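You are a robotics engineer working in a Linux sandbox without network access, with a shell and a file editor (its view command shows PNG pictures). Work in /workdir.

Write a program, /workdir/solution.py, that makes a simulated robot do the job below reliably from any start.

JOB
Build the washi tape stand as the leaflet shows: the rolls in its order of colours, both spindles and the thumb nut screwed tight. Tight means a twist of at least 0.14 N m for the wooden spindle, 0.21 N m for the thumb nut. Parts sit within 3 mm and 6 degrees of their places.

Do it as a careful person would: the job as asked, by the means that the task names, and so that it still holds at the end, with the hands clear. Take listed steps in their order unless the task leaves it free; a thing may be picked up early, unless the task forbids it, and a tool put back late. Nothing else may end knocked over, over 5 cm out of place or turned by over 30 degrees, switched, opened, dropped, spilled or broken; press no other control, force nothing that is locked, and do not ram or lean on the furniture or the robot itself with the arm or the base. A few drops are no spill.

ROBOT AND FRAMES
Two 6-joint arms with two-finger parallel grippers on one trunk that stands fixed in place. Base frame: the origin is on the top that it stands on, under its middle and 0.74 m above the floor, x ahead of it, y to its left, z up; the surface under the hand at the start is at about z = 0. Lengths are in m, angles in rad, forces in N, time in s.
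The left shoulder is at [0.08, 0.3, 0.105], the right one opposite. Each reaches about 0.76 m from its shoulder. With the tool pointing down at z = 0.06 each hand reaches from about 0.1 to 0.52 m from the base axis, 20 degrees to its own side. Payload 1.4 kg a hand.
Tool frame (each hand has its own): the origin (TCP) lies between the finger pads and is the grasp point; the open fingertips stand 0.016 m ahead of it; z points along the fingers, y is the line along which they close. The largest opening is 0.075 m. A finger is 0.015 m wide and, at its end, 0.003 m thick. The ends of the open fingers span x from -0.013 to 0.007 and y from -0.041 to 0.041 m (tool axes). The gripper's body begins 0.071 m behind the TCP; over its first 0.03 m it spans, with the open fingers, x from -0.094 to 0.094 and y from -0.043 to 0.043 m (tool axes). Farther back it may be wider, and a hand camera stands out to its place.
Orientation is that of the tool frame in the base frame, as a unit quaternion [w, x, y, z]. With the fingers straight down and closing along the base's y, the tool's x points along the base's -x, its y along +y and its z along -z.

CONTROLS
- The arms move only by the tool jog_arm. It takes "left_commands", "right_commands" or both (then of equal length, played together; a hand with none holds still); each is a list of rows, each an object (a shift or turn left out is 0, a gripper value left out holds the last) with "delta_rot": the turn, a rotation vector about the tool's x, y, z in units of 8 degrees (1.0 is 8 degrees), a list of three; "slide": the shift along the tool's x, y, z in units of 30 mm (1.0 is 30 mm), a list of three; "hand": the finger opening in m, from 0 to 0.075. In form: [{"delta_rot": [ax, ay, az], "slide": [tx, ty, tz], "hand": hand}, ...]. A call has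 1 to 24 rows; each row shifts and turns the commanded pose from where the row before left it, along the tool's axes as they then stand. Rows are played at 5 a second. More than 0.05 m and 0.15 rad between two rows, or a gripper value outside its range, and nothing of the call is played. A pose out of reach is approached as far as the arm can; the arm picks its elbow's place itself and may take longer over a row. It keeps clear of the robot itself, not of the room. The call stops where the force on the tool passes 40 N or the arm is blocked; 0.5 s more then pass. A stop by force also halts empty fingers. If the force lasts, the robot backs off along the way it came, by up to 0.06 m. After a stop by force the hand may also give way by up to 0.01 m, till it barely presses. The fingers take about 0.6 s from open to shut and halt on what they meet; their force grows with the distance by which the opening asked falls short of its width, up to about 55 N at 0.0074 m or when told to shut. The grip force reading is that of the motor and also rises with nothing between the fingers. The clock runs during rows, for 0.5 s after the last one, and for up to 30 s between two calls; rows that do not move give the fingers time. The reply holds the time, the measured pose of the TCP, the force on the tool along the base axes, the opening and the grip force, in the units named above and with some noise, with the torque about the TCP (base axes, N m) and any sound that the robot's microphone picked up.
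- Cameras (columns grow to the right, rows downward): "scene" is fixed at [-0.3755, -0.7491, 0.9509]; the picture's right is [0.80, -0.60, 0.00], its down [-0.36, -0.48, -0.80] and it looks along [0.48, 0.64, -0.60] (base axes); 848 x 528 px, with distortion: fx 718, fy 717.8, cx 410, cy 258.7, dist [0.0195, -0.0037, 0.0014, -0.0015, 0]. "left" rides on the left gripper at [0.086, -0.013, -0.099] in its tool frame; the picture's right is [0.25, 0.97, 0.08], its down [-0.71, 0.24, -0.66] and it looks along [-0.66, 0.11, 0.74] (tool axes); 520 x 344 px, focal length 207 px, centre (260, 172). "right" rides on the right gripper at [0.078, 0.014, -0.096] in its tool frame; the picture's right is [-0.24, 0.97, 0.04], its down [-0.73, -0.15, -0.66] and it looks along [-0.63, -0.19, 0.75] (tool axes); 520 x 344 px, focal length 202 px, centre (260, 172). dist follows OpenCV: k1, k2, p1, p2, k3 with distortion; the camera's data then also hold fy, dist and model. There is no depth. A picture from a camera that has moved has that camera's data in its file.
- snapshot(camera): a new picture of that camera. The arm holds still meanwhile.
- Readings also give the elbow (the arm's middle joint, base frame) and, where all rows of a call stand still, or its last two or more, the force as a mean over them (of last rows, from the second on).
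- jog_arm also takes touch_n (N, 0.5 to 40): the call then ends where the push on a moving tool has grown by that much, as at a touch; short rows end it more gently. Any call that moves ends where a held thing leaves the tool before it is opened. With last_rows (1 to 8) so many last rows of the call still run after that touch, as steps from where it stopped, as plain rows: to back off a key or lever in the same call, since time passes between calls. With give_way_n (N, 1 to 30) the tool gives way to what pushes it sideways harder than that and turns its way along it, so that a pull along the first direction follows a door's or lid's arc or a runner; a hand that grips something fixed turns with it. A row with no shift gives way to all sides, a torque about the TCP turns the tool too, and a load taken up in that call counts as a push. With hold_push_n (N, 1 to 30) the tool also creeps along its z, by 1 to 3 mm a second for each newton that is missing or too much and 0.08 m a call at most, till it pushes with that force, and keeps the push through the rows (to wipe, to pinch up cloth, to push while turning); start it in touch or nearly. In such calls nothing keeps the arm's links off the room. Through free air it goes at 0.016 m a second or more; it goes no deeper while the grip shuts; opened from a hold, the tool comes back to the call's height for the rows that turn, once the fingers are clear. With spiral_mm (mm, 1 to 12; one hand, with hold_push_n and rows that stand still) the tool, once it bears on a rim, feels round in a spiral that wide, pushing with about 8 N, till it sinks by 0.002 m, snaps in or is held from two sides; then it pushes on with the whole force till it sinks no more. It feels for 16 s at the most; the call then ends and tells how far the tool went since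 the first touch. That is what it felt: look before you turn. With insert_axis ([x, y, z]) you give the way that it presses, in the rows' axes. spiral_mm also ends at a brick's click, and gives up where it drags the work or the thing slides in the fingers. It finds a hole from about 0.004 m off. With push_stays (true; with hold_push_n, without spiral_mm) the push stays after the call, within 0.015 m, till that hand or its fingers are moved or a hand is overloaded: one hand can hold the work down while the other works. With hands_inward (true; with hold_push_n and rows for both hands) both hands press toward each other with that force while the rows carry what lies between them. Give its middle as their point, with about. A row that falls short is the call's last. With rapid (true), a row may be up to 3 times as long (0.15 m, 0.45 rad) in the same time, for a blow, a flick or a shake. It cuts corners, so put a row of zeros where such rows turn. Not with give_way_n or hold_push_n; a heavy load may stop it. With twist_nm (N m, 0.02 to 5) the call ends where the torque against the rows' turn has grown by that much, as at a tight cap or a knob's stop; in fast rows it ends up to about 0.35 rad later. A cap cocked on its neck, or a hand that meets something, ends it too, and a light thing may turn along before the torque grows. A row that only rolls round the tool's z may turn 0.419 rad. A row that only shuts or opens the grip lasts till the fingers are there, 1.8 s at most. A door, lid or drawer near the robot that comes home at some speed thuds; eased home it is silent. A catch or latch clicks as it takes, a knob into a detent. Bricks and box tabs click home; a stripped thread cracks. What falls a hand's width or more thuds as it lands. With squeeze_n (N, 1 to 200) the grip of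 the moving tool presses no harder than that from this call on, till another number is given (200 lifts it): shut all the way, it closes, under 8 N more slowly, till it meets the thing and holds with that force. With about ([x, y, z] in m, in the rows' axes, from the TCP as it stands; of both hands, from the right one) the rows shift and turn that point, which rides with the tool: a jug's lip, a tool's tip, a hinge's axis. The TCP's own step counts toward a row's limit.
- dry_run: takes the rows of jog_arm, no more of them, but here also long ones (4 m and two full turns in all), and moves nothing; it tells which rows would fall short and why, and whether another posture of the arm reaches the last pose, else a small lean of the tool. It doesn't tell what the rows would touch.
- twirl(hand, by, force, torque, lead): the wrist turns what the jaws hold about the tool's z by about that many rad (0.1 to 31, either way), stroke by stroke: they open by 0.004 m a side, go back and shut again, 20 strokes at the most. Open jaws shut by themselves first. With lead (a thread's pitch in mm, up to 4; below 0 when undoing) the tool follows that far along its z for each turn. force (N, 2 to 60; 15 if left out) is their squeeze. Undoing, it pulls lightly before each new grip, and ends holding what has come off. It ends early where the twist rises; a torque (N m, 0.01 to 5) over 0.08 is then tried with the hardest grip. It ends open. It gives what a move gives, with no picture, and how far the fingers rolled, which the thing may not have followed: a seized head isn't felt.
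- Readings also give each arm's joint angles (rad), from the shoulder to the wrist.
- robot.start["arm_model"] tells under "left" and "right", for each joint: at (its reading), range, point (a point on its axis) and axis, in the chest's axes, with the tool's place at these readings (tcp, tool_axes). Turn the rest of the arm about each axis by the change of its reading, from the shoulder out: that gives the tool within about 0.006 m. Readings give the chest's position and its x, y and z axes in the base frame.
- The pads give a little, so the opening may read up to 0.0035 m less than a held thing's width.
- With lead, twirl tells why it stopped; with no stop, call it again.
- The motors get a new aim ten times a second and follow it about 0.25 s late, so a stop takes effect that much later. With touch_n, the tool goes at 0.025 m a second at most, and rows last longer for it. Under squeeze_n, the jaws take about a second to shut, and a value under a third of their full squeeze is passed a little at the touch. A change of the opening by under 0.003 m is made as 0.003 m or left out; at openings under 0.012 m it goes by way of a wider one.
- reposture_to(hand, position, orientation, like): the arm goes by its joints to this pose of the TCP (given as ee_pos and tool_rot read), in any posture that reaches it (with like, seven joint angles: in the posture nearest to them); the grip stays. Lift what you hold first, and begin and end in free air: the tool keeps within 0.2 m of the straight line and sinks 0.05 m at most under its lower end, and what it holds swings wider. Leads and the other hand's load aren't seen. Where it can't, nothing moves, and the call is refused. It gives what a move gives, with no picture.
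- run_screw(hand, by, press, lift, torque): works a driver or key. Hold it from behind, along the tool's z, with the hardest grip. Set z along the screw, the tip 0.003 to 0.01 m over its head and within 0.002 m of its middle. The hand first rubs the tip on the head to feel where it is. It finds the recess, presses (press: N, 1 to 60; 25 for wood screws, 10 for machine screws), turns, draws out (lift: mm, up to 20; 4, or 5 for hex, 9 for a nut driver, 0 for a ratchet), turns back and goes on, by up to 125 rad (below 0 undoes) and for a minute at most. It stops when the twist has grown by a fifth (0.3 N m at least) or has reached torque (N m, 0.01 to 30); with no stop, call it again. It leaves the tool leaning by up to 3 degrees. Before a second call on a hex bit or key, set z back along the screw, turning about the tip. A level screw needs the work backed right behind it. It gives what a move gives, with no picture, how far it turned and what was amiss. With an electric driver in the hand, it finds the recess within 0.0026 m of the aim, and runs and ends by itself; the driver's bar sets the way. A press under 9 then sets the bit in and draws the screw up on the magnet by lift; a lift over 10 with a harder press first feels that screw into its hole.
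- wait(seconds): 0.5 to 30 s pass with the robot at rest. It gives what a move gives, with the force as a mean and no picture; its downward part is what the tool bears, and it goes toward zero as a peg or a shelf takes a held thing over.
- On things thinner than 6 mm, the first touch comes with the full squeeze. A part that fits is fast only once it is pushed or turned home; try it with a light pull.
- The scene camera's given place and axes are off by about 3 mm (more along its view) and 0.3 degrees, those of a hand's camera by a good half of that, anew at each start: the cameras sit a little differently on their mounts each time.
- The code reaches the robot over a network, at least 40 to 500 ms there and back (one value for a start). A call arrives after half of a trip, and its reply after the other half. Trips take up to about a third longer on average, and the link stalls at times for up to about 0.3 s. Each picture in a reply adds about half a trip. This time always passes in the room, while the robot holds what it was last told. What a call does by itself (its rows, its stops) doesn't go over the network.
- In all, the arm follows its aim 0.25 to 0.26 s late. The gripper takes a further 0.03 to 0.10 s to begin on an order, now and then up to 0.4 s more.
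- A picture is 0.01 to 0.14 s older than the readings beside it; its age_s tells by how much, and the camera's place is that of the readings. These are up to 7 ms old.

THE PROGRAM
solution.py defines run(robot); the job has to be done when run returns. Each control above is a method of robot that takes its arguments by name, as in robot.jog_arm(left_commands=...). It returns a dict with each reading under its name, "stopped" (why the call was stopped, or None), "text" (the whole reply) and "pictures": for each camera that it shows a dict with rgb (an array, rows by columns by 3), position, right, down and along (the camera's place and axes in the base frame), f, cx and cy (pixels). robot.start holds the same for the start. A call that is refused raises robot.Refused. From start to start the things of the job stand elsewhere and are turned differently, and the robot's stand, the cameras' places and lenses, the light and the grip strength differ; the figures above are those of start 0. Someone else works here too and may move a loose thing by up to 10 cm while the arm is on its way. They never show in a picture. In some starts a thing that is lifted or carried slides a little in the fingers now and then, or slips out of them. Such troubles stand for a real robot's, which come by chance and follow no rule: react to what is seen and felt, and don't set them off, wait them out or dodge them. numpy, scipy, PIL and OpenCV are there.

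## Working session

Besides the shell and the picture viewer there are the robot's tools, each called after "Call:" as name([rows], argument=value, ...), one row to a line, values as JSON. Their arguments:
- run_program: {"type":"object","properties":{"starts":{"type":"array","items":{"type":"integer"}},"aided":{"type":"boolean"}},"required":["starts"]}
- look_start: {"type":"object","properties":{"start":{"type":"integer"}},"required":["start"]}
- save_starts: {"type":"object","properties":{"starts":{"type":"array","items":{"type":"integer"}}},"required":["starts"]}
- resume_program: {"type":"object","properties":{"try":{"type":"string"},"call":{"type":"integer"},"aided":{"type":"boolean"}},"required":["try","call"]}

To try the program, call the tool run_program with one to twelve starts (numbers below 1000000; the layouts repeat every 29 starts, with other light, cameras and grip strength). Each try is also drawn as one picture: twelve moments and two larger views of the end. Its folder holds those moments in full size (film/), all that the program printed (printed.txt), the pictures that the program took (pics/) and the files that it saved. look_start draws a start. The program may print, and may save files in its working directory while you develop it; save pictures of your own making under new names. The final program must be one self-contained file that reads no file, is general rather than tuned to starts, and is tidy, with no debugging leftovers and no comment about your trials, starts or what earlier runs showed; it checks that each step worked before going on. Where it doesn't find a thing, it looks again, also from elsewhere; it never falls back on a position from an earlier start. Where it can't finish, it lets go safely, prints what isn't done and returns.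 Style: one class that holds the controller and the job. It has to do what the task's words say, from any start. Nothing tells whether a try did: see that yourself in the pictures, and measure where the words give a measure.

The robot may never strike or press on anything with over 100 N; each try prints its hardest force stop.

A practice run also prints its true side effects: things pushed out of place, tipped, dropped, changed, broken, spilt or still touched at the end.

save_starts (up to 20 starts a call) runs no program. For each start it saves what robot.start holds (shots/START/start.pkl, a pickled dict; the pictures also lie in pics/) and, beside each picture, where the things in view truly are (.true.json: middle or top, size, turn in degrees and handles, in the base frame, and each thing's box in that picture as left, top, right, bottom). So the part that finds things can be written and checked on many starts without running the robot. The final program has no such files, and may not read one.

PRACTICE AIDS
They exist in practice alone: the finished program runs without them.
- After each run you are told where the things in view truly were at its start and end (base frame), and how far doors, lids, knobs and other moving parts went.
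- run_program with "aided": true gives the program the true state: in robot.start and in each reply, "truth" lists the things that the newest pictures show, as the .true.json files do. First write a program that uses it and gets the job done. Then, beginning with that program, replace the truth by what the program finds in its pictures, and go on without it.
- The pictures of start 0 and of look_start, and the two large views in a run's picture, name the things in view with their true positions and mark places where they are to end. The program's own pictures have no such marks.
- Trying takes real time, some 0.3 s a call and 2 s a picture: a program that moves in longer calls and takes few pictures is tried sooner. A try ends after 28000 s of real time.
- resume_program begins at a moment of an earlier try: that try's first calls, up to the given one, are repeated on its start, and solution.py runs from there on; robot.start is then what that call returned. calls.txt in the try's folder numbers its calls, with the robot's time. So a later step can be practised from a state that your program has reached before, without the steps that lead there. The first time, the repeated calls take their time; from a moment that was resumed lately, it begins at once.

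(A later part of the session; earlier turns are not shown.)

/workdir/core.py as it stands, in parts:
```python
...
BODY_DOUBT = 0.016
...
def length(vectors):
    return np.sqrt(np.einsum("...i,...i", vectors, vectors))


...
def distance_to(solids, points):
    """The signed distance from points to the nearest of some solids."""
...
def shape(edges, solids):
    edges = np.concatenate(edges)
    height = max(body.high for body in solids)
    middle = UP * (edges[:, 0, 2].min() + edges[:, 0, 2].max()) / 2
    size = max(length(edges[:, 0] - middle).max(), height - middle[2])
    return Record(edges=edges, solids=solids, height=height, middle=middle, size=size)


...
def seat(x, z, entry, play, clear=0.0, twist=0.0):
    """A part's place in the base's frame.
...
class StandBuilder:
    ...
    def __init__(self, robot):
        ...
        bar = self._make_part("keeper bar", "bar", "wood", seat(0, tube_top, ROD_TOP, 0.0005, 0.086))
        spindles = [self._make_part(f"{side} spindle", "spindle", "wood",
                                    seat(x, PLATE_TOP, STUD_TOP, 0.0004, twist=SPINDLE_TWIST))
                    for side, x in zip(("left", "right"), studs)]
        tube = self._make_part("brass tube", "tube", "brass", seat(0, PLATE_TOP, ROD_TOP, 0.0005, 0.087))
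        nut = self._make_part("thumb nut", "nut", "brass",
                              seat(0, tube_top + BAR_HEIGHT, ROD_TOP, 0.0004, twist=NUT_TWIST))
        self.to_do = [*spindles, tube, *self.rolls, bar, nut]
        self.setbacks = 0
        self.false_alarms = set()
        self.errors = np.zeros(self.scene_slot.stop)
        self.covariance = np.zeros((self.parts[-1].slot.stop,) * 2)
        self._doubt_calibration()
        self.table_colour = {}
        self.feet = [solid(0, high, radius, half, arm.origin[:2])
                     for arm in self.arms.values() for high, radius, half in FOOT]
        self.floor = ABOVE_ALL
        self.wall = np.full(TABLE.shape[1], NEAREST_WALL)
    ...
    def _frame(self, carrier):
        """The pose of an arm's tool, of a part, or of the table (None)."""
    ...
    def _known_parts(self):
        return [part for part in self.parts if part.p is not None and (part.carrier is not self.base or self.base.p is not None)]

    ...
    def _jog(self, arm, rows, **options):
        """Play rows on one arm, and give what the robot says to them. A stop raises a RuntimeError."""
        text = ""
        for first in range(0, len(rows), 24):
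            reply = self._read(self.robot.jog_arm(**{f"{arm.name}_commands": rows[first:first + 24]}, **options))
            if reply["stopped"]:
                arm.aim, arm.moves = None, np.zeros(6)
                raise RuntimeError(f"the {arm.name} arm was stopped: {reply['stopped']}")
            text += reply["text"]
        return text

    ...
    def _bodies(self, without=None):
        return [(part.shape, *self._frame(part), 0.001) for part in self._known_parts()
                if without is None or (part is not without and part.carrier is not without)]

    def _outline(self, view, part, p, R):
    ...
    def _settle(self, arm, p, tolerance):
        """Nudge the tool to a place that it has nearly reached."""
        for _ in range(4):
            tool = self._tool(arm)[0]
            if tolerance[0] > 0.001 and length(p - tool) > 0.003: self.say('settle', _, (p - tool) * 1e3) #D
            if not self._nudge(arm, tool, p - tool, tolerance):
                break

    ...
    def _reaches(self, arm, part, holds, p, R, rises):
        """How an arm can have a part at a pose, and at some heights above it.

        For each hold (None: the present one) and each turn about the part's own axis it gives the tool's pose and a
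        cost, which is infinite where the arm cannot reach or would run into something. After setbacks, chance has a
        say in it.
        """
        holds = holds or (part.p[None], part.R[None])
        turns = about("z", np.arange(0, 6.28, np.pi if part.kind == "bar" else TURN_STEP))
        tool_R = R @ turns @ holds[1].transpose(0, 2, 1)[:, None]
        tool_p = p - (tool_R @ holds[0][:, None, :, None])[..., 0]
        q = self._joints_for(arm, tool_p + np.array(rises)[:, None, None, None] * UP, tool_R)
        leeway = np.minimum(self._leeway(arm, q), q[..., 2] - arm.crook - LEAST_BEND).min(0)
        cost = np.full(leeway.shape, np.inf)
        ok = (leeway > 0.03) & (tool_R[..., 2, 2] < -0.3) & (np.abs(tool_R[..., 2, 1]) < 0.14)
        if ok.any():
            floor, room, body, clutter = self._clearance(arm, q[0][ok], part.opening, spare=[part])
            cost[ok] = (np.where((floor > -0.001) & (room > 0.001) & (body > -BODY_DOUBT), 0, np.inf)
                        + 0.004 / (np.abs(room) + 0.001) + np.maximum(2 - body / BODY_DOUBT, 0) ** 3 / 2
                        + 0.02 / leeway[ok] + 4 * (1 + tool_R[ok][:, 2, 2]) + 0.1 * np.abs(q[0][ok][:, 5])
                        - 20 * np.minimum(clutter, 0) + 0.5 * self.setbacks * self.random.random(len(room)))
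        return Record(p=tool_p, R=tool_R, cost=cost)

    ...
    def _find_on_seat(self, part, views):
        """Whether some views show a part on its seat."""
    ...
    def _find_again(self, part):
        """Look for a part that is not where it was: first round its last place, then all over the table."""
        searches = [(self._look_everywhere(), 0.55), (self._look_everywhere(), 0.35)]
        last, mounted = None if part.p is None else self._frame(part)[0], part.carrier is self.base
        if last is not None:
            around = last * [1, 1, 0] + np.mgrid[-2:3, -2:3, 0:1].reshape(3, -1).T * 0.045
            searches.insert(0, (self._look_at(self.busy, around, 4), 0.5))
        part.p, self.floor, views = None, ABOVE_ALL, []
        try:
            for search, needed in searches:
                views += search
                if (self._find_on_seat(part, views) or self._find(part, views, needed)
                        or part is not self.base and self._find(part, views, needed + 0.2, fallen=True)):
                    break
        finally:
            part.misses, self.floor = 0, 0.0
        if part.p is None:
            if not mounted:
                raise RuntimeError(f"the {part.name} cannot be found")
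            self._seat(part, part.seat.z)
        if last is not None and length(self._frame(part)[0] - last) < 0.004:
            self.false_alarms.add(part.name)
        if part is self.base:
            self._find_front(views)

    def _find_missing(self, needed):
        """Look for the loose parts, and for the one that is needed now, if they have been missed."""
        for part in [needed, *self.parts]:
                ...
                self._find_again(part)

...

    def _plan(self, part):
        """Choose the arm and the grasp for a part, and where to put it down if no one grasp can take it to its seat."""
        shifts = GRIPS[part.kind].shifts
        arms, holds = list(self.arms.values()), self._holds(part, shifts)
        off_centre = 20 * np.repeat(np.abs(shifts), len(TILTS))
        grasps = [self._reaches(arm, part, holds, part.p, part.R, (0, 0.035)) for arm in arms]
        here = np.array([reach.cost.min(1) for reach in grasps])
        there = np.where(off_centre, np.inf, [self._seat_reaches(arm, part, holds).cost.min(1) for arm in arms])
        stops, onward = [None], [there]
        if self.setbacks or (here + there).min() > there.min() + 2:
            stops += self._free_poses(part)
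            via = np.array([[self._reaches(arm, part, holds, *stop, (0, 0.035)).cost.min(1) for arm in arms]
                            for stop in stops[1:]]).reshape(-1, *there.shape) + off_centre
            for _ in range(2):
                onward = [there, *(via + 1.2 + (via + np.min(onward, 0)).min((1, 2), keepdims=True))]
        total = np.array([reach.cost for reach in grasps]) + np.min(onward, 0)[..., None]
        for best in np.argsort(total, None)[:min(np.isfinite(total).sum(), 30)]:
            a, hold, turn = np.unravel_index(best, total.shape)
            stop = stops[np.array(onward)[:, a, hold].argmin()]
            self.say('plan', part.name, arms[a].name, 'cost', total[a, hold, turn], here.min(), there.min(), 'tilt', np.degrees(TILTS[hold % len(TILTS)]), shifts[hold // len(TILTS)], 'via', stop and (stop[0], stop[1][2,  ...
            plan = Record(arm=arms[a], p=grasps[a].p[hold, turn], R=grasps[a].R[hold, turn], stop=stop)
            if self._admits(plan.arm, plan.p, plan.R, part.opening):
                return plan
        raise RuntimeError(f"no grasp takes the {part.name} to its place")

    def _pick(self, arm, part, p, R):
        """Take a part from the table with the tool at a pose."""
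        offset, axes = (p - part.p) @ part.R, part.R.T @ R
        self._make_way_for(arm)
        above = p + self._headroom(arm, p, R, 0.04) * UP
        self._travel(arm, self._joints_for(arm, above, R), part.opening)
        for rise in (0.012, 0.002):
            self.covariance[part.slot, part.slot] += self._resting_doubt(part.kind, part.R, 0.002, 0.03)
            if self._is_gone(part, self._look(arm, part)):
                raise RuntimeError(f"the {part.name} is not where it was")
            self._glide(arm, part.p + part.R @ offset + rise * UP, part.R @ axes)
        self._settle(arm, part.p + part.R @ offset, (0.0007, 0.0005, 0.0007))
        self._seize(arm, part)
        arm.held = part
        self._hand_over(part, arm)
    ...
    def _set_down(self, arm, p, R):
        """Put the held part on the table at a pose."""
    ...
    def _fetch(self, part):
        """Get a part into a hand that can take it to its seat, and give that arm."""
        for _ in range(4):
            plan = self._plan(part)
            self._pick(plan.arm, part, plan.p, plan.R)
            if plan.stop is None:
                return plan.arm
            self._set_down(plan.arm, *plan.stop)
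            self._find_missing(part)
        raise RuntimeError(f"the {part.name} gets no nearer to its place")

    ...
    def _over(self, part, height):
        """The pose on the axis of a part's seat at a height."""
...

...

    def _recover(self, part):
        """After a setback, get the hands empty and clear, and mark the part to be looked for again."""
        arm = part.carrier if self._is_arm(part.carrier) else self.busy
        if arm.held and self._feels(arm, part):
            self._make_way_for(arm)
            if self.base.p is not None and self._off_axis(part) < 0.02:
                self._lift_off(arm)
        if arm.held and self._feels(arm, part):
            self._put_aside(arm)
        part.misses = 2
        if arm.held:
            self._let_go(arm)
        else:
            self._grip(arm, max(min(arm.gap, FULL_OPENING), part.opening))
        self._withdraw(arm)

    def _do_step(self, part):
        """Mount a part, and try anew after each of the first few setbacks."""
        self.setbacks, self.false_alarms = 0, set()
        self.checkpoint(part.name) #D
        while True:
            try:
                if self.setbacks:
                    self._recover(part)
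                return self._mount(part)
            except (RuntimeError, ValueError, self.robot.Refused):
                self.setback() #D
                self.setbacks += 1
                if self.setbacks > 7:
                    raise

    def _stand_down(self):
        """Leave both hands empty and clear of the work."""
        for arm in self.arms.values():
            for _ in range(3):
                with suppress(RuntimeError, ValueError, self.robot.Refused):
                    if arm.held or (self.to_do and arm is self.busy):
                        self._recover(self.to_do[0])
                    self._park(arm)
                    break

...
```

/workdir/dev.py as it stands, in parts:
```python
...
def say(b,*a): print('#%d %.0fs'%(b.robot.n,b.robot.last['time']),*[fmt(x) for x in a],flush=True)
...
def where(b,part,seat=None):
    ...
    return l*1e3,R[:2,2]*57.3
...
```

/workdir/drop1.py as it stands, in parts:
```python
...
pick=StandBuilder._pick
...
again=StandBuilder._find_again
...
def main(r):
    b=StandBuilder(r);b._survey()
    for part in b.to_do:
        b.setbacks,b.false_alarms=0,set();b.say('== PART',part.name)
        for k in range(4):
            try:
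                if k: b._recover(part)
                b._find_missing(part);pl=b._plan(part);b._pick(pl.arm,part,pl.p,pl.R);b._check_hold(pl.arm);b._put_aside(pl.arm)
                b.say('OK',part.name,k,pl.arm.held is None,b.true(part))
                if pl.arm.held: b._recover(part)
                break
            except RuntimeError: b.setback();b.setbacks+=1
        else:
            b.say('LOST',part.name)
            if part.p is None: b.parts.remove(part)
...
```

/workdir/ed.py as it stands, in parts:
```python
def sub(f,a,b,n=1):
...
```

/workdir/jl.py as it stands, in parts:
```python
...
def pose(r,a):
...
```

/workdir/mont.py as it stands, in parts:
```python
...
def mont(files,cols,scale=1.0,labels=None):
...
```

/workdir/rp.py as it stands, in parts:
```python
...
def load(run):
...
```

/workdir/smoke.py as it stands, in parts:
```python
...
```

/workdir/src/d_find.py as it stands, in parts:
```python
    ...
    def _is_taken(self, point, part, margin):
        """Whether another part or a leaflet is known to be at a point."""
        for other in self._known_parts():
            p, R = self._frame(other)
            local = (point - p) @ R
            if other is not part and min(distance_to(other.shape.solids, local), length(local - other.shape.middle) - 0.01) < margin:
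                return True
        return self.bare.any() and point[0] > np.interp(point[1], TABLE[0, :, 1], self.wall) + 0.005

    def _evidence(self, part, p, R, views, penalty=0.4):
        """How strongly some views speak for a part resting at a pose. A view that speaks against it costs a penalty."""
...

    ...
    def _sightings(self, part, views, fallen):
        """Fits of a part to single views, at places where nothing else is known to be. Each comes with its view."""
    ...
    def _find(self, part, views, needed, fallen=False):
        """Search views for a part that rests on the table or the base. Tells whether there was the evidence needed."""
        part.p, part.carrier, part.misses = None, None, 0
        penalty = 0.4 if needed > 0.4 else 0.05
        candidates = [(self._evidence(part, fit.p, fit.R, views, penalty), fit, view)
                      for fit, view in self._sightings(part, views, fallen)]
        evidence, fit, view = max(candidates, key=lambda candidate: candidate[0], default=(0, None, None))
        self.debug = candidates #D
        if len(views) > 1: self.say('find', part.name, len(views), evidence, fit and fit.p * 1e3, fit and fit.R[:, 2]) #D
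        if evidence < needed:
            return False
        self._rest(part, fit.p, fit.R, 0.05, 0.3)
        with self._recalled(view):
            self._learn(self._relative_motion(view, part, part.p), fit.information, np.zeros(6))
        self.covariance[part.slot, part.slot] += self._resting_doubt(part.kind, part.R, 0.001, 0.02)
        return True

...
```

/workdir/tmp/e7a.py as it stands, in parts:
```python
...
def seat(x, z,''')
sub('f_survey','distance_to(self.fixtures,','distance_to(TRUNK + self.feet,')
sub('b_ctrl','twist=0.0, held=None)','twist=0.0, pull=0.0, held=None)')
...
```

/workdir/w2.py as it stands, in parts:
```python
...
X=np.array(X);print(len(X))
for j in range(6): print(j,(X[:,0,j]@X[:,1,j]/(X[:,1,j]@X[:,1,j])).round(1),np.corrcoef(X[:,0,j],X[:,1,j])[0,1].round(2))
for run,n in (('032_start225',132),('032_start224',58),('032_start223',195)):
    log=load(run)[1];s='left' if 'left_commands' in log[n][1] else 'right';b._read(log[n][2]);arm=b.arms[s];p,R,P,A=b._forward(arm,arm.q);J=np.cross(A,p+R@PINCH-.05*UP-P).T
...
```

```bash
cd /workdir && for d in runs/034*; do echo == $d; grep -E "AGAIN|LOST|SETBACK| find |Trace|Error" $d/out.txt | grep -v "practice drop" | sed -n '/AGAIN/,$p' | cut -c1-130 | sed 's/RuntimeError//; s/ [0-9]*s / /'; done
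```

```text
== runs/034_start207
#55 AGAIN left spindle ([311.5 561.9 14.0] 90.00) (([307.0 556.0 13.0] 90) ([198.0 111.0 13.0] 90))
#75 SETBACK ('the right spindle is not where it was')
#86 find right spindle 4 0.77 [138.0 80.1 14.0] [-0.21 0.98 0.00]
#86 AGAIN right spindle ([130.5 115.8 14.0] 89.95) (([142.0 -91.0 35.0] 0) ([131.0 111.0 13.0] 90))
#109 find right spindle 4 0.51 [350.4 380.9 14.0] [0.14 -0.99 0.00]
#109 AGAIN right spindle ([355.7 344.8 14.0] 90.00) (([142.0 -91.0 35.0] 0) ([348.0 351.0 20.0] 78))
#111 SETBACK ('the right spindle is not where it was')
#122 find right spindle 4 0.72 [358.0 316.9 14.0] [-0.16 0.99 0.00]
#122 AGAIN right spindle ([352.2 353.0 14.0] 90.00) (([142.0 -91.0 35.0] 0) ([348.0 351.0 20.0] 78))
#124 SETBACK ('the right spindle is not where it was')
#124 LOST right spindle
#166 find red roll 4 0 None None
#166 find red roll 4 1.71 [352.6 310.7 22.0] [-1.00 0.07 0.00]
#166 AGAIN red roll ([345.2 311.2 22.0] 89.95) (([343.0 308.0 21.0] 90))
#207 find teal roll 4 0.48 [303.6 197.0 -0.0] [-0.00 -0.00 1.00]
#207 find teal roll 4 1.73 [304.7 192.0 11.8] [-0.53 0.02 0.85]
#207 AGAIN teal roll ([300.7 192.2 18.2] 31.84) (([300.0 189.0 17.0] 33))
#247 find orange roll 4 1.17 [199.6 160.6 0.0] [-0.00 -0.00 1.00]
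#247 AGAIN orange roll ([199.6 160.6 7.5] 0.02) (([199.0 157.0 6.0] 0))
#255 find red roll 4 0 None None
#255 find red roll 4 0.93 [254.0 59.9 22.0] [-0.89 -0.46 0.00]
#255 AGAIN red roll ([247.4 56.4 22.0] 89.90) (([247.0 53.0 21.0] 90))
#297 find blue roll 4 0.31 [408.2 95.8 0.0] [-0.00 0.00 1.00]
#297 find blue roll 4 1.65 [404.9 99.8 10.3] [-0.41 -0.25 0.88]
#297 AGAIN blue roll ([401.8 98.0 16.8] 28.91) (([401.0 95.0 16.0] 30))
#341 find yellow roll 4 0.08 [393.0 163.2 0.0] [0.00 -0.00 1.00]
#341 find yellow roll 4 1.40 [390.2 162.1 12.0] [0.57 -0.05 0.82]
#341 AGAIN yellow roll ([394.4 161.8 18.2] 34.64) (([394.0 159.0 17.0] 35))
#379 find purple roll 4 0.31 [187.3 -99.2 -0.0] [-0.00 -0.00 1.00]
#379 find purple roll 4 1.30 [185.4 -95.7 9.4] [-0.38 -0.13 0.92]
#379 AGAIN purple roll ([182.5 -96.6 16.2] 23.64) (([183.0 -100.0 14.0] 24))
#422 find green roll 4 0.23 [300.7 225.3 0.0] [-0.00 -0.00 1.00]
#422 find green roll 4 1.35 [304.6 224.5 10.8] [-0.49 0.03 0.87]
#422 AGAIN green roll ([300.9 224.7 17.3] 29.69) (([300.0 221.0 16.0] 30))
#461 find pink roll 4 0.20 [346.3 353.5 -0.0] [-0.00 -0.00 1.00]
#461 find pink roll 4 1.35 [346.6 348.5 13.5] [-0.64 -0.09 0.76]
#461 AGAIN pink roll ([341.7 347.8 19.2] 40.48) (([340.0 344.0 19.0] 42))
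#469 find right spindle 4 0.52 [377.9 312.5 14.0] [-0.04 1.00 0.00]
#469 AGAIN right spindle ([376.5 349.0 14.0] 89.98) (([142.0 -91.0 35.0] 0) ([372.0 347.0 19.0] 80))
#511 find keeper bar 4 0.58 [422.4 202.2 0.0] [0.00 -0.00 1.00]
#511 AGAIN keeper bar ([422.4 202.2 5.0] 0.03) (([422.0 196.0 15.0] 10))
#554 find thumb nut 4 0.43 [247.8 161.8 0.0] [0.00 -0.00 1.00]
#554 find thumb nut 4 1.00 [249.4 161.8 3.4] [-0.42 0.04 0.91]
#554 AGAIN thumb nut ([245.6 162.1 11.6] 24.83) (([245.0 159.0 8.0] 21))
== runs/034_start222
#50 AGAIN left spindle ([303.5 -76.4 14.0] 90.00) (([445.0 -183.0 11.0] 90) ([298.0 -79.0 11.0] 90))
#50 SETBACK ('no grasp takes the left spindle to its place')
#60 find left spindle 4 1.35 [321.0 -106.6 14.0] [-0.47 0.88 0.00]
#60 AGAIN left spindle ([303.7 -74.4 14.0] 90.00) (([445.0 -183.0 11.0] 90) ([298.0 -79.0 11.0] 90))
#60 SETBACK ('no grasp takes the left spindle to its place')
#70 find left spindle 4 1.30 [320.0 -106.2 14.0] [-0.47 0.88 0.00]
#70 AGAIN left spindle ([302.8 -74.0 14.0] 90.00) (([445.0 -183.0 11.0] 90) ([298.0 -79.0 11.0] 90))
#70 SETBACK ('no grasp takes the left spindle to its place')
#70 LOST left spindle
#96 find right spindle 4 0.78 [248.6 35.2 14.0] [-0.39 0.92 0.00]
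#96 AGAIN right spindle ([234.4 68.8 14.0] 89.99) (([225.0 61.0 20.0] 75) ([298.0 -79.0 11.0] 90))
#99 SETBACK ('the right spindle is not where it was')
#109 find right spindle 4 0.44 [248.1 35.8 14.0] [-0.59 0.81 0.00]
#109 find right spindle 4 1.31 [247.8 37.2 13.4] [-0.50 0.82 0.27]
#109 AGAIN right spindle ([229.4 67.2 23.0] 74.62) (([225.0 61.0 20.0] 75) ([298.0 -79.0 11.0] 90))
#167 find red roll 4 0.26 [355.6 116.4 -0.0] [0.00 -0.00 1.00]
#167 find red roll 4 1.62 [351.2 115.6 13.0] [0.60 -0.04 0.80]
#167 AGAIN red roll ([355.6 115.3 19.0] 36.79) (([352.0 109.0 16.0] 38))
#208 find teal roll 4 0.52 [222.5 135.4 0.0] [0.00 0.00 1.00]
#208 AGAIN teal roll ([222.5 135.4 7.5] 0.02) (([219.0 132.0 13.0] 25))
#212 SETBACK ('the teal roll is not where it was')
#222 find teal roll 4 0.14 [226.7 138.7 0.0] [0.00 -0.00 1.00]
#222 find teal roll 4 1.65 [222.1 136.5 10.0] [0.15 0.39 0.91]
#222 AGAIN teal roll ([223.2 139.4 16.8] 24.52) (([219.0 132.0 13.0] 25))
#263 find orange roll 4 0.72 [232.0 -110.6 0.0] [0.00 0.00 1.00]
#263 AGAIN orange roll ([232.0 -110.6 7.5] 0.01) (([223.0 -117.0 13.0] 24))
#265 SETBACK ('the orange roll is not where it was')
#275 find orange roll 4 0.40 [222.3 -111.7 0.0] [0.00 0.00 1.00]
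#275 find orange roll 4 1.52 [225.2 -113.0 9.3] [0.12 0.38 0.92]
#275 AGAIN orange roll ([226.1 -110.2 16.2] 23.41) (([223.0 -117.0 13.0] 24))
#315 find blue roll 4 0 None None
#315 find blue roll 4 1.71 [254.3 -109.5 9.2] [-0.14 -0.41 0.90]
#315 AGAIN blue roll ([253.2 -112.6 16.0] 25.83) (([250.0 -119.0 13.0] 26))
#354 find yellow roll 4 -0.04 [197.2 -54.6 0.0] [-0.00 0.00 1.00]
#354 find yellow roll 4 0.78 [196.6 -57.2 10.0] [-0.10 0.44 0.89]
#354 AGAIN yellow roll ([195.8 -53.9 16.8] 26.59) (([193.0 -61.0 13.0] 26))
#397 find purple roll 4 0.54 [259.8 112.6 0.0] [-0.00 0.00 1.00]
#397 AGAIN purple roll ([259.8 112.6 7.5] 0.00) (([255.0 111.0 14.0] 30))
#401 SETBACK ('the purple roll is not where it was')
#411 find purple roll 4 0.48 [267.6 123.9 0.0] [-0.00 -0.00 1.00]
#411 find purple roll 4 1.65 [261.1 121.2 13.0] [-0.39 -0.31 0.87]
#411 AGAIN purple roll ([258.2 118.9 19.5] 29.78) (([255.0 111.0 14.0] 30))
#411 SETBACK ('no grasp takes the purple roll to its place')
#421 find purple roll 4 0.49 [259.3 119.5 -0.0] [-0.00 0.00 1.00]
#421 find purple roll 4 1.58 [263.2 117.8 11.0] [-0.49 0.00 0.87]
#421 AGAIN purple roll ([259.5 117.8 17.6] 29.56) (([255.0 111.0 14.0] 30))
#463 find green roll 4 0.44 [401.6 156.9 0.0] [-0.00 -0.00 1.00]
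#463 find green roll 4 1.73 [397.4 161.0 9.8] [-0.29 -0.32 0.90]
#463 AGAIN green roll ([395.2 158.6 16.5] 25.76) (([391.0 153.0 13.0] 27))
#501 find pink roll 4 0.24 [356.8 86.3 -0.0] [0.00 0.00 1.00]
#501 find pink roll 4 1.45 [352.9 92.5 11.7] [0.56 -0.04 0.83]
#501 AGAIN pink roll ([357.1 92.2 17.9] 34.16) (([353.0 87.0 15.0] 33))
#542 find keeper bar 4 0.48 [230.3 -48.1 -0.0] [-0.00 0.00 1.00]
#542 find keeper bar 4 1.24 [225.6 -50.8 10.8] [0.03 0.18 0.98]
#542 AGAIN keeper bar ([225.8 -49.9 15.7] 10.77) (([222.0 -56.0 13.0] 10))
#551 find blue roll 4 0 None None
#551 find blue roll 4 0 None None
#579 find blue roll 17 0 None None
#579 find blue roll 17 0.71 [203.0 -88.8 0.0] [-0.03 0.02 1.00]
#606 find blue roll 30 0 None None
#606 find blue roll 30 1.16 [202.8 -89.0 -0.1] [-0.01 0.02 1.00]
#606 AGAIN blue roll ([202.7 -88.8 7.4] 1.41) (([199.0 -95.0 4.0] 0))
#626 find keeper bar 4 0.75 [232.2 -52.6 0.0] [-0.00 0.00 1.00]
#626 AGAIN keeper bar ([232.2 -52.6 5.0] 0.02) (([222.0 -57.0 13.0] 10))
#651 find thumb nut 4 0 None None
#651 find thumb nut 4 0.03 [143.8 -250.6 9.2] [-0.14 -0.57 0.81]
#678 find thumb nut 17 0 None None
#678 find thumb nut 17 -0.04 [167.3 180.6 13.7] [1.00 0.01 -0.00]
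#705 find thumb nut 30 0 None None
#705 find thumb nut 30 -0.06 [184.1 174.5 13.8] [-0.75 0.66 -0.00]
#705 AGAIN thumb nut False (([173.0 174.0 4.0] 0))
#705 SETBACK ('the thumb nut cannot be found')
#734 find thumb nut 13 0 None None
#734 find thumb nut 13 0.28 [176.1 177.9 5.0] [0.15 0.34 0.93]
#761 find thumb nut 26 0 None None
#761 find thumb nut 26 0.08 [173.3 173.4 13.8] [0.48 0.88 -0.00]
#761 AGAIN thumb nut False (([173.0 174.0 4.0] 0))
#761 SETBACK ('the thumb nut cannot be found')
#790 find thumb nut 13 0 None None
#790 find thumb nut 13 0.81 [178.4 177.6 5.2] [-0.09 0.38 0.92]
#790 AGAIN thumb nut ([177.6 181.0 13.5] 23.06) (([173.0 174.0 4.0] 0))
#799 find green roll 4 1.64 [218.8 192.3 0.0] [-0.00 0.00 1.00]
#799 AGAIN green roll ([218.8 192.3 7.5] 0.01) (([214.0 186.0 4.0] 0))
== runs/034_start226
#51 AGAIN left spindle ([337.0 104.4 14.0] 90.01) (([324.0 246.0 6.0] 90) ([338.0 106.0 6.0] 90))
#94 find right spindle 4 0.99 [447.3 325.5 14.0] [-0.42 -0.91 0.00]
#94 AGAIN right spindle ([431.8 292.5 14.0] 89.99) (([427.0 294.0 13.0] 78) ([150.0 13.0 6.0] 90))
#96 SETBACK ('the right spindle is not where it was')
#106 find right spindle 4 0.92 [446.8 325.2 14.0] [-0.54 -0.84 0.00]
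#106 AGAIN right spindle ([427.2 294.4 14.0] 89.99) (([427.0 294.0 13.0] 78) ([150.0 13.0 6.0] 90))
#162 find red roll 4 0.70 [429.8 290.3 0.0] [0.00 0.00 1.00]
#162 AGAIN red roll ([429.8 290.3 7.5] 0.02) (([426.0 294.0 5.0] 17))
#166 SETBACK ('the red roll is not where it was')
#176 find red roll 4 0.60 [425.5 294.4 0.0] [0.00 0.00 1.00]
#176 AGAIN red roll ([425.5 294.4 7.5] 0.02) (([426.0 294.0 5.0] 17))
#208 find red roll 4 1.65 [152.4 -166.5 0.0] [0.00 0.00 1.00]
#208 AGAIN red roll ([152.4 -166.5 7.5] 0.02) (([154.0 -165.0 -1.0] 0))
#233 find teal roll 4 0.24 [320.8 87.1 -0.0] [-0.00 0.00 1.00]
#233 find teal roll 4 1.52 [317.3 85.5 10.4] [-0.13 0.44 0.89]
#233 AGAIN teal roll ([316.3 88.8 17.1] 27.25) (([317.0 91.0 10.0] 33))
#233 SETBACK ('no grasp takes the teal roll to its place')
#243 find teal roll 4 0.18 [311.4 89.1 -0.0] [0.00 0.00 1.00]
#243 find teal roll 4 1.50 [314.9 84.8 12.2] [0.08 0.53 0.84]
#243 AGAIN teal roll ([315.5 88.8 18.5] 32.34) (([317.0 91.0 10.0] 33))
#283 find orange roll 4 0.35 [150.9 -140.2 0.0] [0.00 -0.00 1.00]
#283 find orange roll 4 1.13 [143.4 -130.2 22.7] [0.15 -0.28 0.95]
#283 AGAIN orange roll ([144.6 -132.3 29.8] 18.72) (([147.0 -131.0 22.0] 21))
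#291 find right spindle 4 1.08 [112.3 -128.3 14.0] [0.87 0.49 -0.00]
#291 AGAIN right spindle ([144.2 -110.6 14.0] 90.01) (([146.0 -109.0 6.0] 90) ([150.0 13.0 6.0] 90))
#332 find blue roll 4 0.53 [388.2 -172.1 0.0] [-0.00 -0.00 1.00]
#332 AGAIN blue roll ([388.2 -172.1 7.5] 0.03) (([389.0 -174.0 9.0] 27))
#334 SETBACK ('the blue roll is not where it was')
#344 find blue roll 4 0.61 [388.5 -172.9 0.0] [-0.00 -0.00 1.00]
#344 AGAIN blue roll ([388.5 -172.9 7.5] 0.03) (([389.0 -174.0 9.0] 27))
#371 find blue roll 4 1.80 [222.0 -71.2 0.0] [0.00 0.00 1.00]
#371 AGAIN blue roll ([222.0 -71.2 7.5] 0.01) (([224.0 -69.0 -1.0] 0))
#395 find yellow roll 4 -0.16 [277.5 5.2 0.0] [-0.00 0.00 1.00]
#395 find yellow roll 4 1.19 [272.4 5.9 13.4] [-0.11 -0.61 0.78]
#395 AGAIN yellow roll ([271.6 1.3 19.3] 38.33) (([273.0 3.0 11.0] 38))
#436 find purple roll 4 0.34 [353.6 81.6 0.0] [-0.00 0.00 1.00]
#436 find purple roll 4 1.75 [350.3 83.9 10.3] [0.07 0.46 0.89]
#436 AGAIN purple roll ([350.8 87.3 17.0] 27.74) (([352.0 89.0 9.0] 28))
#474 find green roll 4 0.48 [426.9 285.9 -0.0] [0.00 0.00 1.00]
#474 find green roll 4 1.68 [422.1 284.6 7.2] [0.17 0.26 0.95]
#474 AGAIN green roll ([423.4 286.6 14.3] 18.13) (([425.0 288.0 6.0] 20))
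#514 find pink roll 4 0.32 [311.2 -7.5 -0.0] [0.00 -0.00 1.00]
#514 find pink roll 4 1.37 [316.2 -6.8 11.3] [-0.00 -0.53 0.85]
#514 AGAIN pink roll ([316.2 -10.8 17.6] 32.01) (([318.0 -9.0 9.0] 31))
#558 find keeper bar 4 0.92 [275.6 20.1 18.0] [0.00 0.00 1.00]
#558 AGAIN keeper bar ([275.6 20.1 23.0] 0.00) (([277.0 22.0 15.0] 0))
#597 find thumb nut 4 0.19 [234.9 7.7 0.0] [-0.00 -0.00 1.00]
#597 find thumb nut 4 1.02 [234.5 12.4 6.5] [-0.13 -0.68 0.72]
#597 AGAIN thumb nut ([233.3 6.2 12.9] 44.04) (([235.0 9.0 4.0] 45))
```

```bash
cd /workdir && sed -n '/PART thumb nut/,$p' runs/034_start222/out.txt | cut -c1-170 | grep -v find; ls runs/034_start222/pics | wc -l; python3 - <<'EOF'
import pickle,cv2,numpy as np
from mont import mont
log=pickle.load(open('runs/034_start222/log.pkl','rb'))
ims=[];names=[]
for n in list(range(634,652))+list(range(799,812)):
    if log[n][0]=='snapshot':
        (c,p),=log[n][2]['pictures'].items();ims.append(cv2.imdecode(p['rgb'],1)[...,::-1].copy());names.append(str(n))
cv2.imwrite('tmp/m1.jpg',mont(ims,3,1,names))
EOF
```

```text
#618 1164s == PART thumb nut
#618 1164s == STEP again keeper bar
#626 1177s AGAIN keeper bar ([232.2 -52.6 5.0] 0.02) (([222.0 -57.0 13.0] 10))
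#626 1177s plan thumb nut left cost 2.67 0.52 1.75 tilt -7.00 0 via None
#628 1183s  look 5 base None ((keeper 0.00) (blue r 0.43))
#630 1185s  look 4 base None ((keeper 0.13) (right  0.51) (blue r 0.31))
#636 1192s seized 27.00 [-0.2 0.0 18.6] [-0.4 -1.8 1.1]
#640 1202s DROPPED thumb nut [163.6 175.7 40.1]
#640 1202s SETBACK RuntimeError('practice drop')
#642 1205s == STEP again thumb nut
#649 1221s caught up keeper bar [2.6 -3.8 0.0] 3.37 0.58 0.86
#659 1245s caught up keeper bar [-7.7 3.7 -0.0] -7.83 0.30 0.91
#678 1281s caught up keeper bar [8.0 1.9 0.0] 3.95 0.28 0.82
#682 1322s caught up keeper bar [-10.5 0.9 0.0] -6.67 0.22 0.90
#688 1332s caught up keeper bar [7.7 -4.7 0.0] 7.70 0.38 0.83
#701 1353s caught up keeper bar [-7.5 3.9 0.0] -6.95 0.22 0.86
#705 1358s caught up keeper bar [7.6 -2.4 0.0] 6.49 0.36 0.86
#705 1358s AGAIN thumb nut False (([173.0 174.0 4.0] 0))
#705 1358s SETBACK RuntimeError('the thumb nut cannot be found')
#707 1390s == STEP again thumb nut
#715 1407s caught up keeper bar [-5.3 0.4 2.3] -4.72 0.35 0.92
#761 1504s AGAIN thumb nut False (([173.0 174.0 4.0] 0))
#761 1504s SETBACK RuntimeError('the thumb nut cannot be found')
#763 1537s == STEP again thumb nut
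#790 1581s AGAIN thumb nut ([177.6 181.0 13.5] 23.06) (([173.0 174.0 4.0] 0))
#790 1581s == STEP again green roll
#799 1621s AGAIN green roll ([218.8 192.3 7.5] 0.01) (([214.0 186.0 4.0] 0))
#799 1621s plan thumb nut left cost 3.50 1.05 2.11 tilt -7.00 0 via None
#801 1624s  look 3 base 0.59 ((base 0.59))
#803 1626s  look 4 base 0.67 ()
#809 1633s seized 26.60 [0.5 0.0 19.0] [-0.4 -0.5 1.2]
#811 1634s  look 4 base 0.78 () held 0.94 [-0.2 -0.3 19.8] [-7.7 0.1]
#813 1639s  look 9 base None () held 0.96 [0.3 0.0 19.7] [-7.8 0.1]
#816 1643s set down [140.1 -55.6 0.5] [-0.00 0.00 1.00] [0.0 1.5 0.7]
#817 1644s OK thumb nut 3 True (T [137.0 -63.0 -3.0] -81 0)
MEM 471 CPU 436
542
```

View /workdir/tmp/m1.jpg

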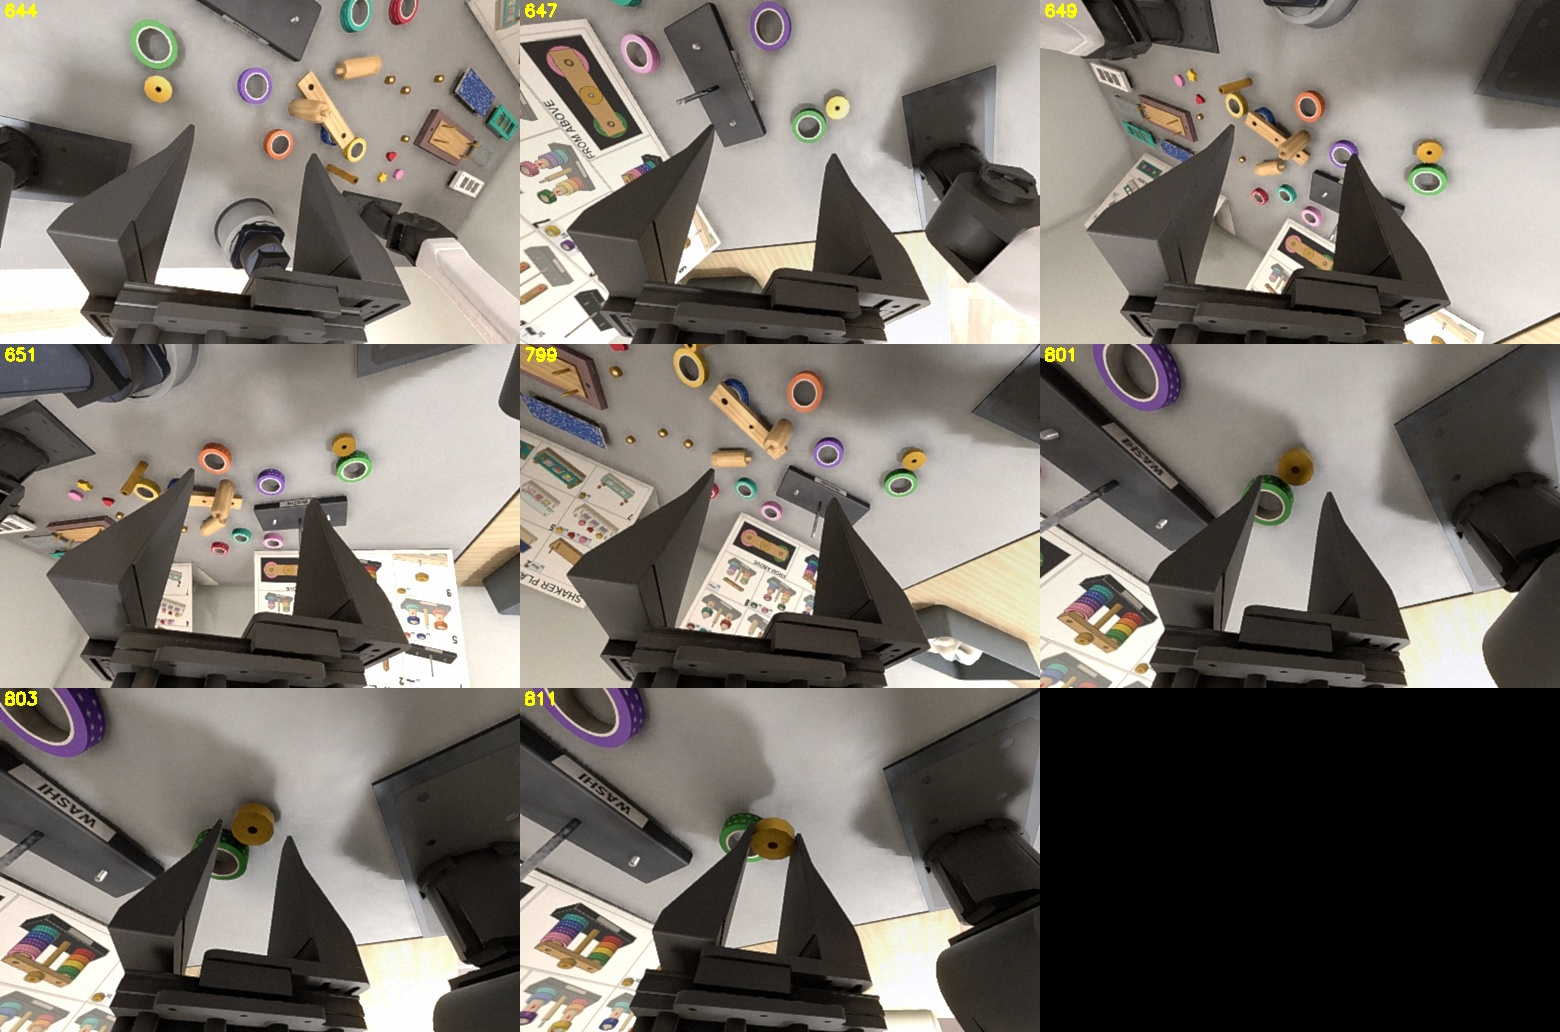

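```bash
cd /workdir && python3 - <<'EOF'
from ed import sub
sub('c_see','''        return [(part.shape, *self._frame(part), 0.001) for part in self._known_parts()
                if without is None or (part is not without and part.carrier is not without)]
''','''        """The known parts, but for one with its riders, and for the loose ones that have been missed."""
        parts = [part for part in self._known_parts() if part.misses < 2 or part.carrier or part is self.base]
        return [(part.shape, *self._frame(part), 0.001) for part in parts
                if without is None or (part is not without and part.carrier is not without)]
''')
s=open('src/d_find.py').read()
a=s.index('        for other in self._known_parts():\n            p, R = self._frame(other)');b=s.index('        return self.bare.any() and point[0]')
s=s[:a]+'''        for body, p, R, _ in self._bodies(part):
            local = (point - p) @ R
            if min(distance_to(body.solids, local), length(local - body.middle) - 0.01) < margin:
                return True
'''+s[b:]
open('src/d_find.py','w').write(s)
sub('d_find','''        candidates = [(self._evidence(part, fit.p, fit.R, views, penalty), fit, view)
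                      for fit, view in self._sightings(part, views, fallen)]
''','''        candidates = [(self._evidence(part, fit.p, fit.R, views, penalty) * (0.75 if anyhow else 1), fit, view)
                      for anyhow in {False, fallen} for fit, view in self._sightings(part, views, anyhow)]
''')
sub('f_survey','''                if (self._find_on_seat(part, views) or self._find(part, views, needed)
                        or part is not self.base and self._find(part, views, needed + 0.2, fallen=True)):
''','''                if self._find_on_seat(part, views) or self._find(part, views, needed, part is not self.base):
''')
sub('e_move','''            cost[ok] = (np.where((floor > -0.001) & (room > 0.001) & (body > -BODY_DOUBT), 0, np.inf)
                        + 0.004 / (np.abs(room) + 0.001) +''','''            room += 0.0005 * min(self.setbacks, 4)
            cost[ok] = (np.where((floor > -0.001) & (room > 0.001) & (body > -BODY_DOUBT), 0, np.inf)
                        + 0.004 / (np.abs(room) + 0.001) +''')
sub('g_carry','''    def _plan(self, part):
        """Choose the arm and the grasp for a part, and where to put it down if no one grasp can take it to its seat."""''','''    def _plan(self, part, aside=False):
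        """Choose the arm and the grasp for a part, if there is any, and the stop at which to put it down.

        There is no stop if the grasp can take it to its seat, unless it is only to be put `aside`.
        """''')
sub('g_carry','''        if self.setbacks or (here''','''        if aside or self.setbacks or (here''')
sub('g_carry','''.min((1, 2), keepdims=True))]
''','''.min((1, 2), keepdims=True))]
            if aside:
                onward = [there + np.inf, *via]
''')
sub('g_carry','plan = Record(arm=arms[a], p=','plan = Record(arm=arms[a], part=part, p=')
sub('g_carry','''                return plan
        raise RuntimeError(f"no grasp takes the {part.name} to its place")

    def _pick(self, arm, part, p, R):
        """Take a part from the table with the tool at a pose."""
''','''                return plan
        return None

    def _plan_clearing(self, part):
        """A plan to put aside the loose part that most crowds a part or its seat."""
        crowded = np.array([part.p + part.R @ part.shape.middle, self._over(part, 0.05)[0]])
        gaps = [(distance_to(other.shape.solids, (crowded - other.p) @ other.R).min(), k)
                for k, other in enumerate(self.to_do) if other is not part and other.carrier is None]
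        for gap, k in sorted(gaps):
            if self.setbacks and gap < 0.08 and (plan := self._plan(self.to_do[k], aside=True)):
                return plan
        raise RuntimeError(f"no grasp takes the {part.name} to its place")

    def _pick(self, arm, part, p, R):
        """Take a part from the table with the tool at a pose."""
        self.handled = part
''')
sub('g_carry','''        for _ in range(4):
            plan = self._plan(part)
            self._pick(plan.arm, part, plan.p, plan.R)
''','''        for _ in range(6):
            plan = self._plan(part) or self._plan_clearing(part)
            self._pick(plan.arm, plan.part, plan.p, plan.R)
''')
sub('h_mount','''    def _recover(self, part):
        """After a setback, get the hands empty and clear, and mark the part to be looked for again."""
''','''    def _recover(self):
        """After a setback, get the hands empty and clear, and mark the part last handled to be looked for again."""
        part = self.handled
''')
sub('h_mount','''        self._find_missing(part)
        if part.carrier is not self.base:''','''        self.handled = part
        self._find_missing(part)
        if part.carrier is not self.base:''')
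sub('h_mount','self._recover(part)','self._recover()')
sub('h_mount','self._recover(self.to_do[0])','self._recover()')
sub('b_ctrl','''        self.setbacks = 0
''','''        self.handled = self.to_do[0]
        self.setbacks = 0
''')
s=open('drop1.py').read()
s=s.replace('b._recover(part)','b._recover()').replace("b._find_missing(part);pl=b._plan(part);b._pick(","""b.handled=part;b._find_missing(part)
                while (pl:=b._plan(part) or b._plan_clearing(part)).part is not part:
                    b.say('CLEARING',pl.part.name);pick(b,pl.arm,pl.part,pl.p,pl.R);b._set_down(pl.arm,*pl.stop);b._find_missing(part)
                b._pick(""").replace('range(4):\n            try','range(6):\n            try')
open('drop1.py','w').write(s)
EOF
python3 build.py; python3 smoke.py | tail -2; cp drop1.py solution.py; python3 -c "import solution"; tail -22 drop1.py
```

```text
unused own in _relative_motion
unused self in _tool_for
plan thumb nut left cost 2.20 0.45 1.68 tilt 7.00 0 via None
thumb nut 3 [0.04 0.03 0.03  inf] 0.35817408561706543
        key=part.name.split()[0] if part.kind=='roll' else ''
        b.say('AGAIN',part.name,part.p is not None and ((part.p+part.R@part.shape.middle)*1e3,np.degrees(np.arccos(np.clip(part.R[2,2],-1,1)))),[(np.array(t['centre'])*1e3,t['tilt']) for t in b.robot.truth or [] if key in t['name'] and part.kind in t['name'] and 'cap' not in t['name']])
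StandBuilder._find_again=_again
def main(r):
    b=StandBuilder(r);b._survey()
    for part in b.to_do:
        b.setbacks,b.false_alarms=0,set();b.say('== PART',part.name)
        for k in range(6):
            try:
                if k: b._recover()
                b.handled=part;b._find_missing(part)
                while (pl:=b._plan(part) or b._plan_clearing(part)).part is not part:
                    b.say('CLEARING',pl.part.name);pick(b,pl.arm,pl.part,pl.p,pl.R);b._set_down(pl.arm,*pl.stop);b._find_missing(part)
                b._pick(pl.arm,part,pl.p,pl.R);b._check_hold(pl.arm);b._put_aside(pl.arm)
                b.say('OK',part.name,k,pl.arm.held is None,b.true(part))
                if pl.arm.held: b._recover()
                break
            except RuntimeError: b.setback();b.setbacks+=1
        else:
            b.say('LOST',part.name)
            if part.p is None: b.parts.remove(part)
def run(robot): harness(robot,main)
```

Call:
run_program(starts=[222,226,225,224], aided=true)

```text
start 222: the program ran to its end; ended at 1387 s after 695 calls; force stops 0; side effects: none; picture: runs/035_start222/film.png
truly, at the start (base frame, m): iron stand base middle [0.306, 0.095, 0.048], turned -93.0 degrees; brass tube middle [0.154, 0.041, 0.029], turned -103.0 degrees; red dotty washi roll middle [0.349, -0.077, 0.004], turned 13.0 degrees; orange dotty washi roll middle [0.127, 0.228, 0.004], turned 66.0 degrees; yellow dotty washi roll middle [0.211, -0.153, 0.004], turned -103.0 degrees; green dotty washi roll middle [0.266, -0.084, 0.004], turned 180.0 degrees; teal dotty washi roll middle [0.204, 0.255, 0.004], turned 65.0 degrees; blue dotty washi roll middle [0.214, 0.178, 0.004], turned -10.0 degrees; purple dotty washi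 roll middle [0.206, 0.098, 0.004], turned -100.0 degrees; pink dotty washi roll middle [0.412, 0.179, 0.004], turned -21.0 degrees; keeper bar middle [0.334, 0.309, 0.002], turned -34.0 degrees; wooden spindle middle [0.445, -0.183, 0.011], turned 43.0 degrees; wooden spindle middle [0.398, 0.123, 0.011], turned 168.0 degrees; thumb nut middle [0.156, -0.059, 0.004], turned -114.0 degrees; brass press cap middle [0.367, -0.297, 0.003], turned 124.0 degrees; starry backing board middle [0.386, -0.433, 0.012], turned -92.0 degrees
truly, at the end (base frame, m): iron stand base middle [0.306, 0.095, 0.048], turned -93.0 degrees; brass tube middle [0.135, 0.003, 0.029], turned -108.0 degrees; red dotty washi roll middle [0.311, -0.043, 0.004], turned 150.0 degrees; orange dotty washi roll middle [0.342, -0.108, 0.004], turned -12.0 degrees; yellow dotty washi roll middle [0.204, 0.074, 0.004], turned -90.0 degrees; green dotty washi roll middle [0.263, -0.123, 0.004], turned -94.0 degrees; teal dotty washi roll middle [0.2, -0.093, 0.004], turned -16.0 degrees; blue dotty washi roll middle [0.39, -0.011, 0.004], turned 44.0 degrees; purple dotty washi roll middle [0.195, 0.132, 0.004], turned -76.0 degrees; pink dotty washi roll middle [0.182, -0.155, 0.004], turned -83.0 degrees; keeper bar middle [0.276, 0.339, 0.002], turned 0.0 degrees; wooden spindle middle [0.134, -0.126, 0.033], turned 19.0 degrees; wooden spindle middle [0.214, -0.01, 0.011], turned 119.0 degrees; thumb nut middle [0.137, -0.06, 0.004], turned 131.0 degrees; brass press cap middle [0.316, -0.17, 0.003], turned 92.0 degrees; yellow star charm middle [0.15, -0.277, 0.001], turned -55.0 degrees

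start 226: the program ran to its end; ended at 1215 s after 664 calls; force stops 0; side effects: none; picture: runs/035_start226/film.png
truly, at the start (base frame, m): iron stand base middle [0.294, 0.046, 0.043], turned 171.0 degrees; brass tube middle [0.191, 0.1, 0.024], turned -113.0 degrees; red dotty washi roll middle [0.429, 0.145, -0.001], turned -14.0 degrees; orange dotty washi roll middle [0.306, -0.051, -0.001], turned -116.0 degrees; yellow dotty washi roll middle [0.418, -0.163, -0.001], turned 139.0 degrees; green dotty washi roll middle [0.227, 0.181, -0.001], turned 8.0 degrees; teal dotty washi roll middle [0.356, 0.159, -0.001], turned -35.0 degrees; blue dotty washi roll middle [0.217, -0.038, -0.001], turned 70.0 degrees; purple dotty washi roll middle [0.091, 0.144, -0.001], turned 172.0 degrees; pink dotty washi roll middle [0.053, -0.139, -0.001], turned -101.0 degrees; keeper bar middle [0.41, 0.27, -0.003], turned -35.0 degrees; wooden spindle middle [0.324, 0.246, 0.006], turned 58.0 degrees; wooden spindle middle [0.224, -0.101, 0.006], turned 177.0 degrees; thumb nut middle [0.325, -0.101, -0.001], turned 103.0 degrees; brass press cap middle [0.348, -0.262, -0.002], turned 90.0 degrees; brass press cap middle [0.283, -0.302, -0.002], turned 65.0 degrees
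truly, at the end (base frame, m):

start 225: the program ran to its end; ended at 990 s after 572 calls; force stops 0; side effects: none; picture: runs/035_start225/film.png
truly, at the start (base frame, m): iron stand base middle [0.435, 0.019, 0.042], turned 177.0 degrees; brass tube middle [0.303, -0.009, 0.024], turned -123.0 degrees; red dotty washi roll middle [0.339, 0.284, -0.001], turned 145.0 degrees; orange dotty washi roll middle [0.42, 0.29, -0.001], turned -26.0 degrees; yellow dotty washi roll middle [0.457, 0.189, -0.001], turned -13.0 degrees; green dotty washi roll middle [0.247, 0.318, -0.001], turned -4.0 degrees; teal dotty washi roll middle [0.572, -0.128, -0.001], turned 167.0 degrees; blue dotty washi roll middle [0.242, -0.094, -0.001], turned -80.0 degrees; purple dotty washi roll middle [0.25, 0.196, -0.001], turned 22.0 degrees; pink dotty washi roll middle [0.379, -0.074, -0.001], turned -31.0 degrees; keeper bar middle [0.195, 0.253, -0.004], turned -1.0 degrees; wooden spindle middle [0.255, 0.068, 0.005], turned 47.0 degrees; wooden spindle middle [0.485, -0.069, 0.005], turned 1.0 degrees; thumb nut middle [0.344, 0.123, -0.002], turned 168.0 degrees; brass press cap middle [0.372, -0.311, -0.002], turned 147.0 degrees; brass press cap middle [0.442, -0.288, -0.002], turned 92.0 degrees
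truly, at the end (base frame, m):

start 224: the program ran to its end; ended at 1212 s after 585 calls; force stops 0; side effects: none; picture: runs/035_start224/film.png
truly, at the start (base frame, m): iron stand base middle [0.22, 0.041, 0.041], turned 2.0 degrees; brass tube middle [0.339, -0.041, 0.022], turned -123.0 degrees; red dotty washi roll middle [0.183, 0.251, -0.002], turned -29.0 degrees; orange dotty washi roll middle [0.258, 0.34, -0.002], turned 86.0 degrees; yellow dotty washi roll middle [0.133, 0.198, -0.002], turned 64.0 degrees; green dotty washi roll middle [0.235, 0.215, -0.002], turned 58.0 degrees; teal dotty washi roll middle [0.478, -0.015, -0.002], turned -2.0 degrees; blue dotty washi roll middle [0.407, -0.01, -0.002], turned 97.0 degrees; purple dotty washi roll middle [0.476, -0.288, -0.002], turned -173.0 degrees; pink dotty washi roll middle [0.315, -0.203, -0.002], turned -139.0 degrees; keeper bar middle [0.345, 0.231, -0.005], turned -40.0 degrees; wooden spindle middle [0.411, -0.089, 0.004], turned -163.0 degrees; wooden spindle middle [0.413, 0.079, 0.004], turned -17.0 degrees; thumb nut middle [0.404, -0.137, -0.003], turned 80.0 degrees; brass press cap middle [0.398, -0.246, -0.003], turned 79.0 degrees; brass press cap middle [0.392, -0.379, -0.003], turned 125.0 degrees
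truly, at the end (base frame, m):
```

```bash
cd /workdir && for d in runs/035*; do echo == $d $(grep " OK " $d/out.txt | awk '{printf $6}'); grep -E "LOST|SETBACK|CLEARING|Trace|Error|MEM" $d/out.txt | grep -v "practice drop" | cut -c1-130 | sed 's/RuntimeError//; s/ [0-9]*s / /'; done
```

```text
== runs/035_start222 1201111111112
#101 SETBACK ('the right spindle is not where it was')
#615 SETBACK ('the thumb nut cannot be found')
MEM 440 CPU 392
== runs/035_start224 2101111111111
#55 SETBACK ('the left spindle is not where it was')
MEM 331 CPU 228
== runs/035_start225 1101211111111
#218 SETBACK ('the teal roll is not where it was')
#500 SETBACK ('the left arm was stopped: stopped in row 5 (left hand): the held thing left the tool; the commande
MEM 391 CPU 203
== runs/035_start226 1201111111111
#92 SETBACK ('the right spindle is not where it was')
#449 CLEARING red roll
#465 CLEARING right spindle
MEM 361 CPU 292
```

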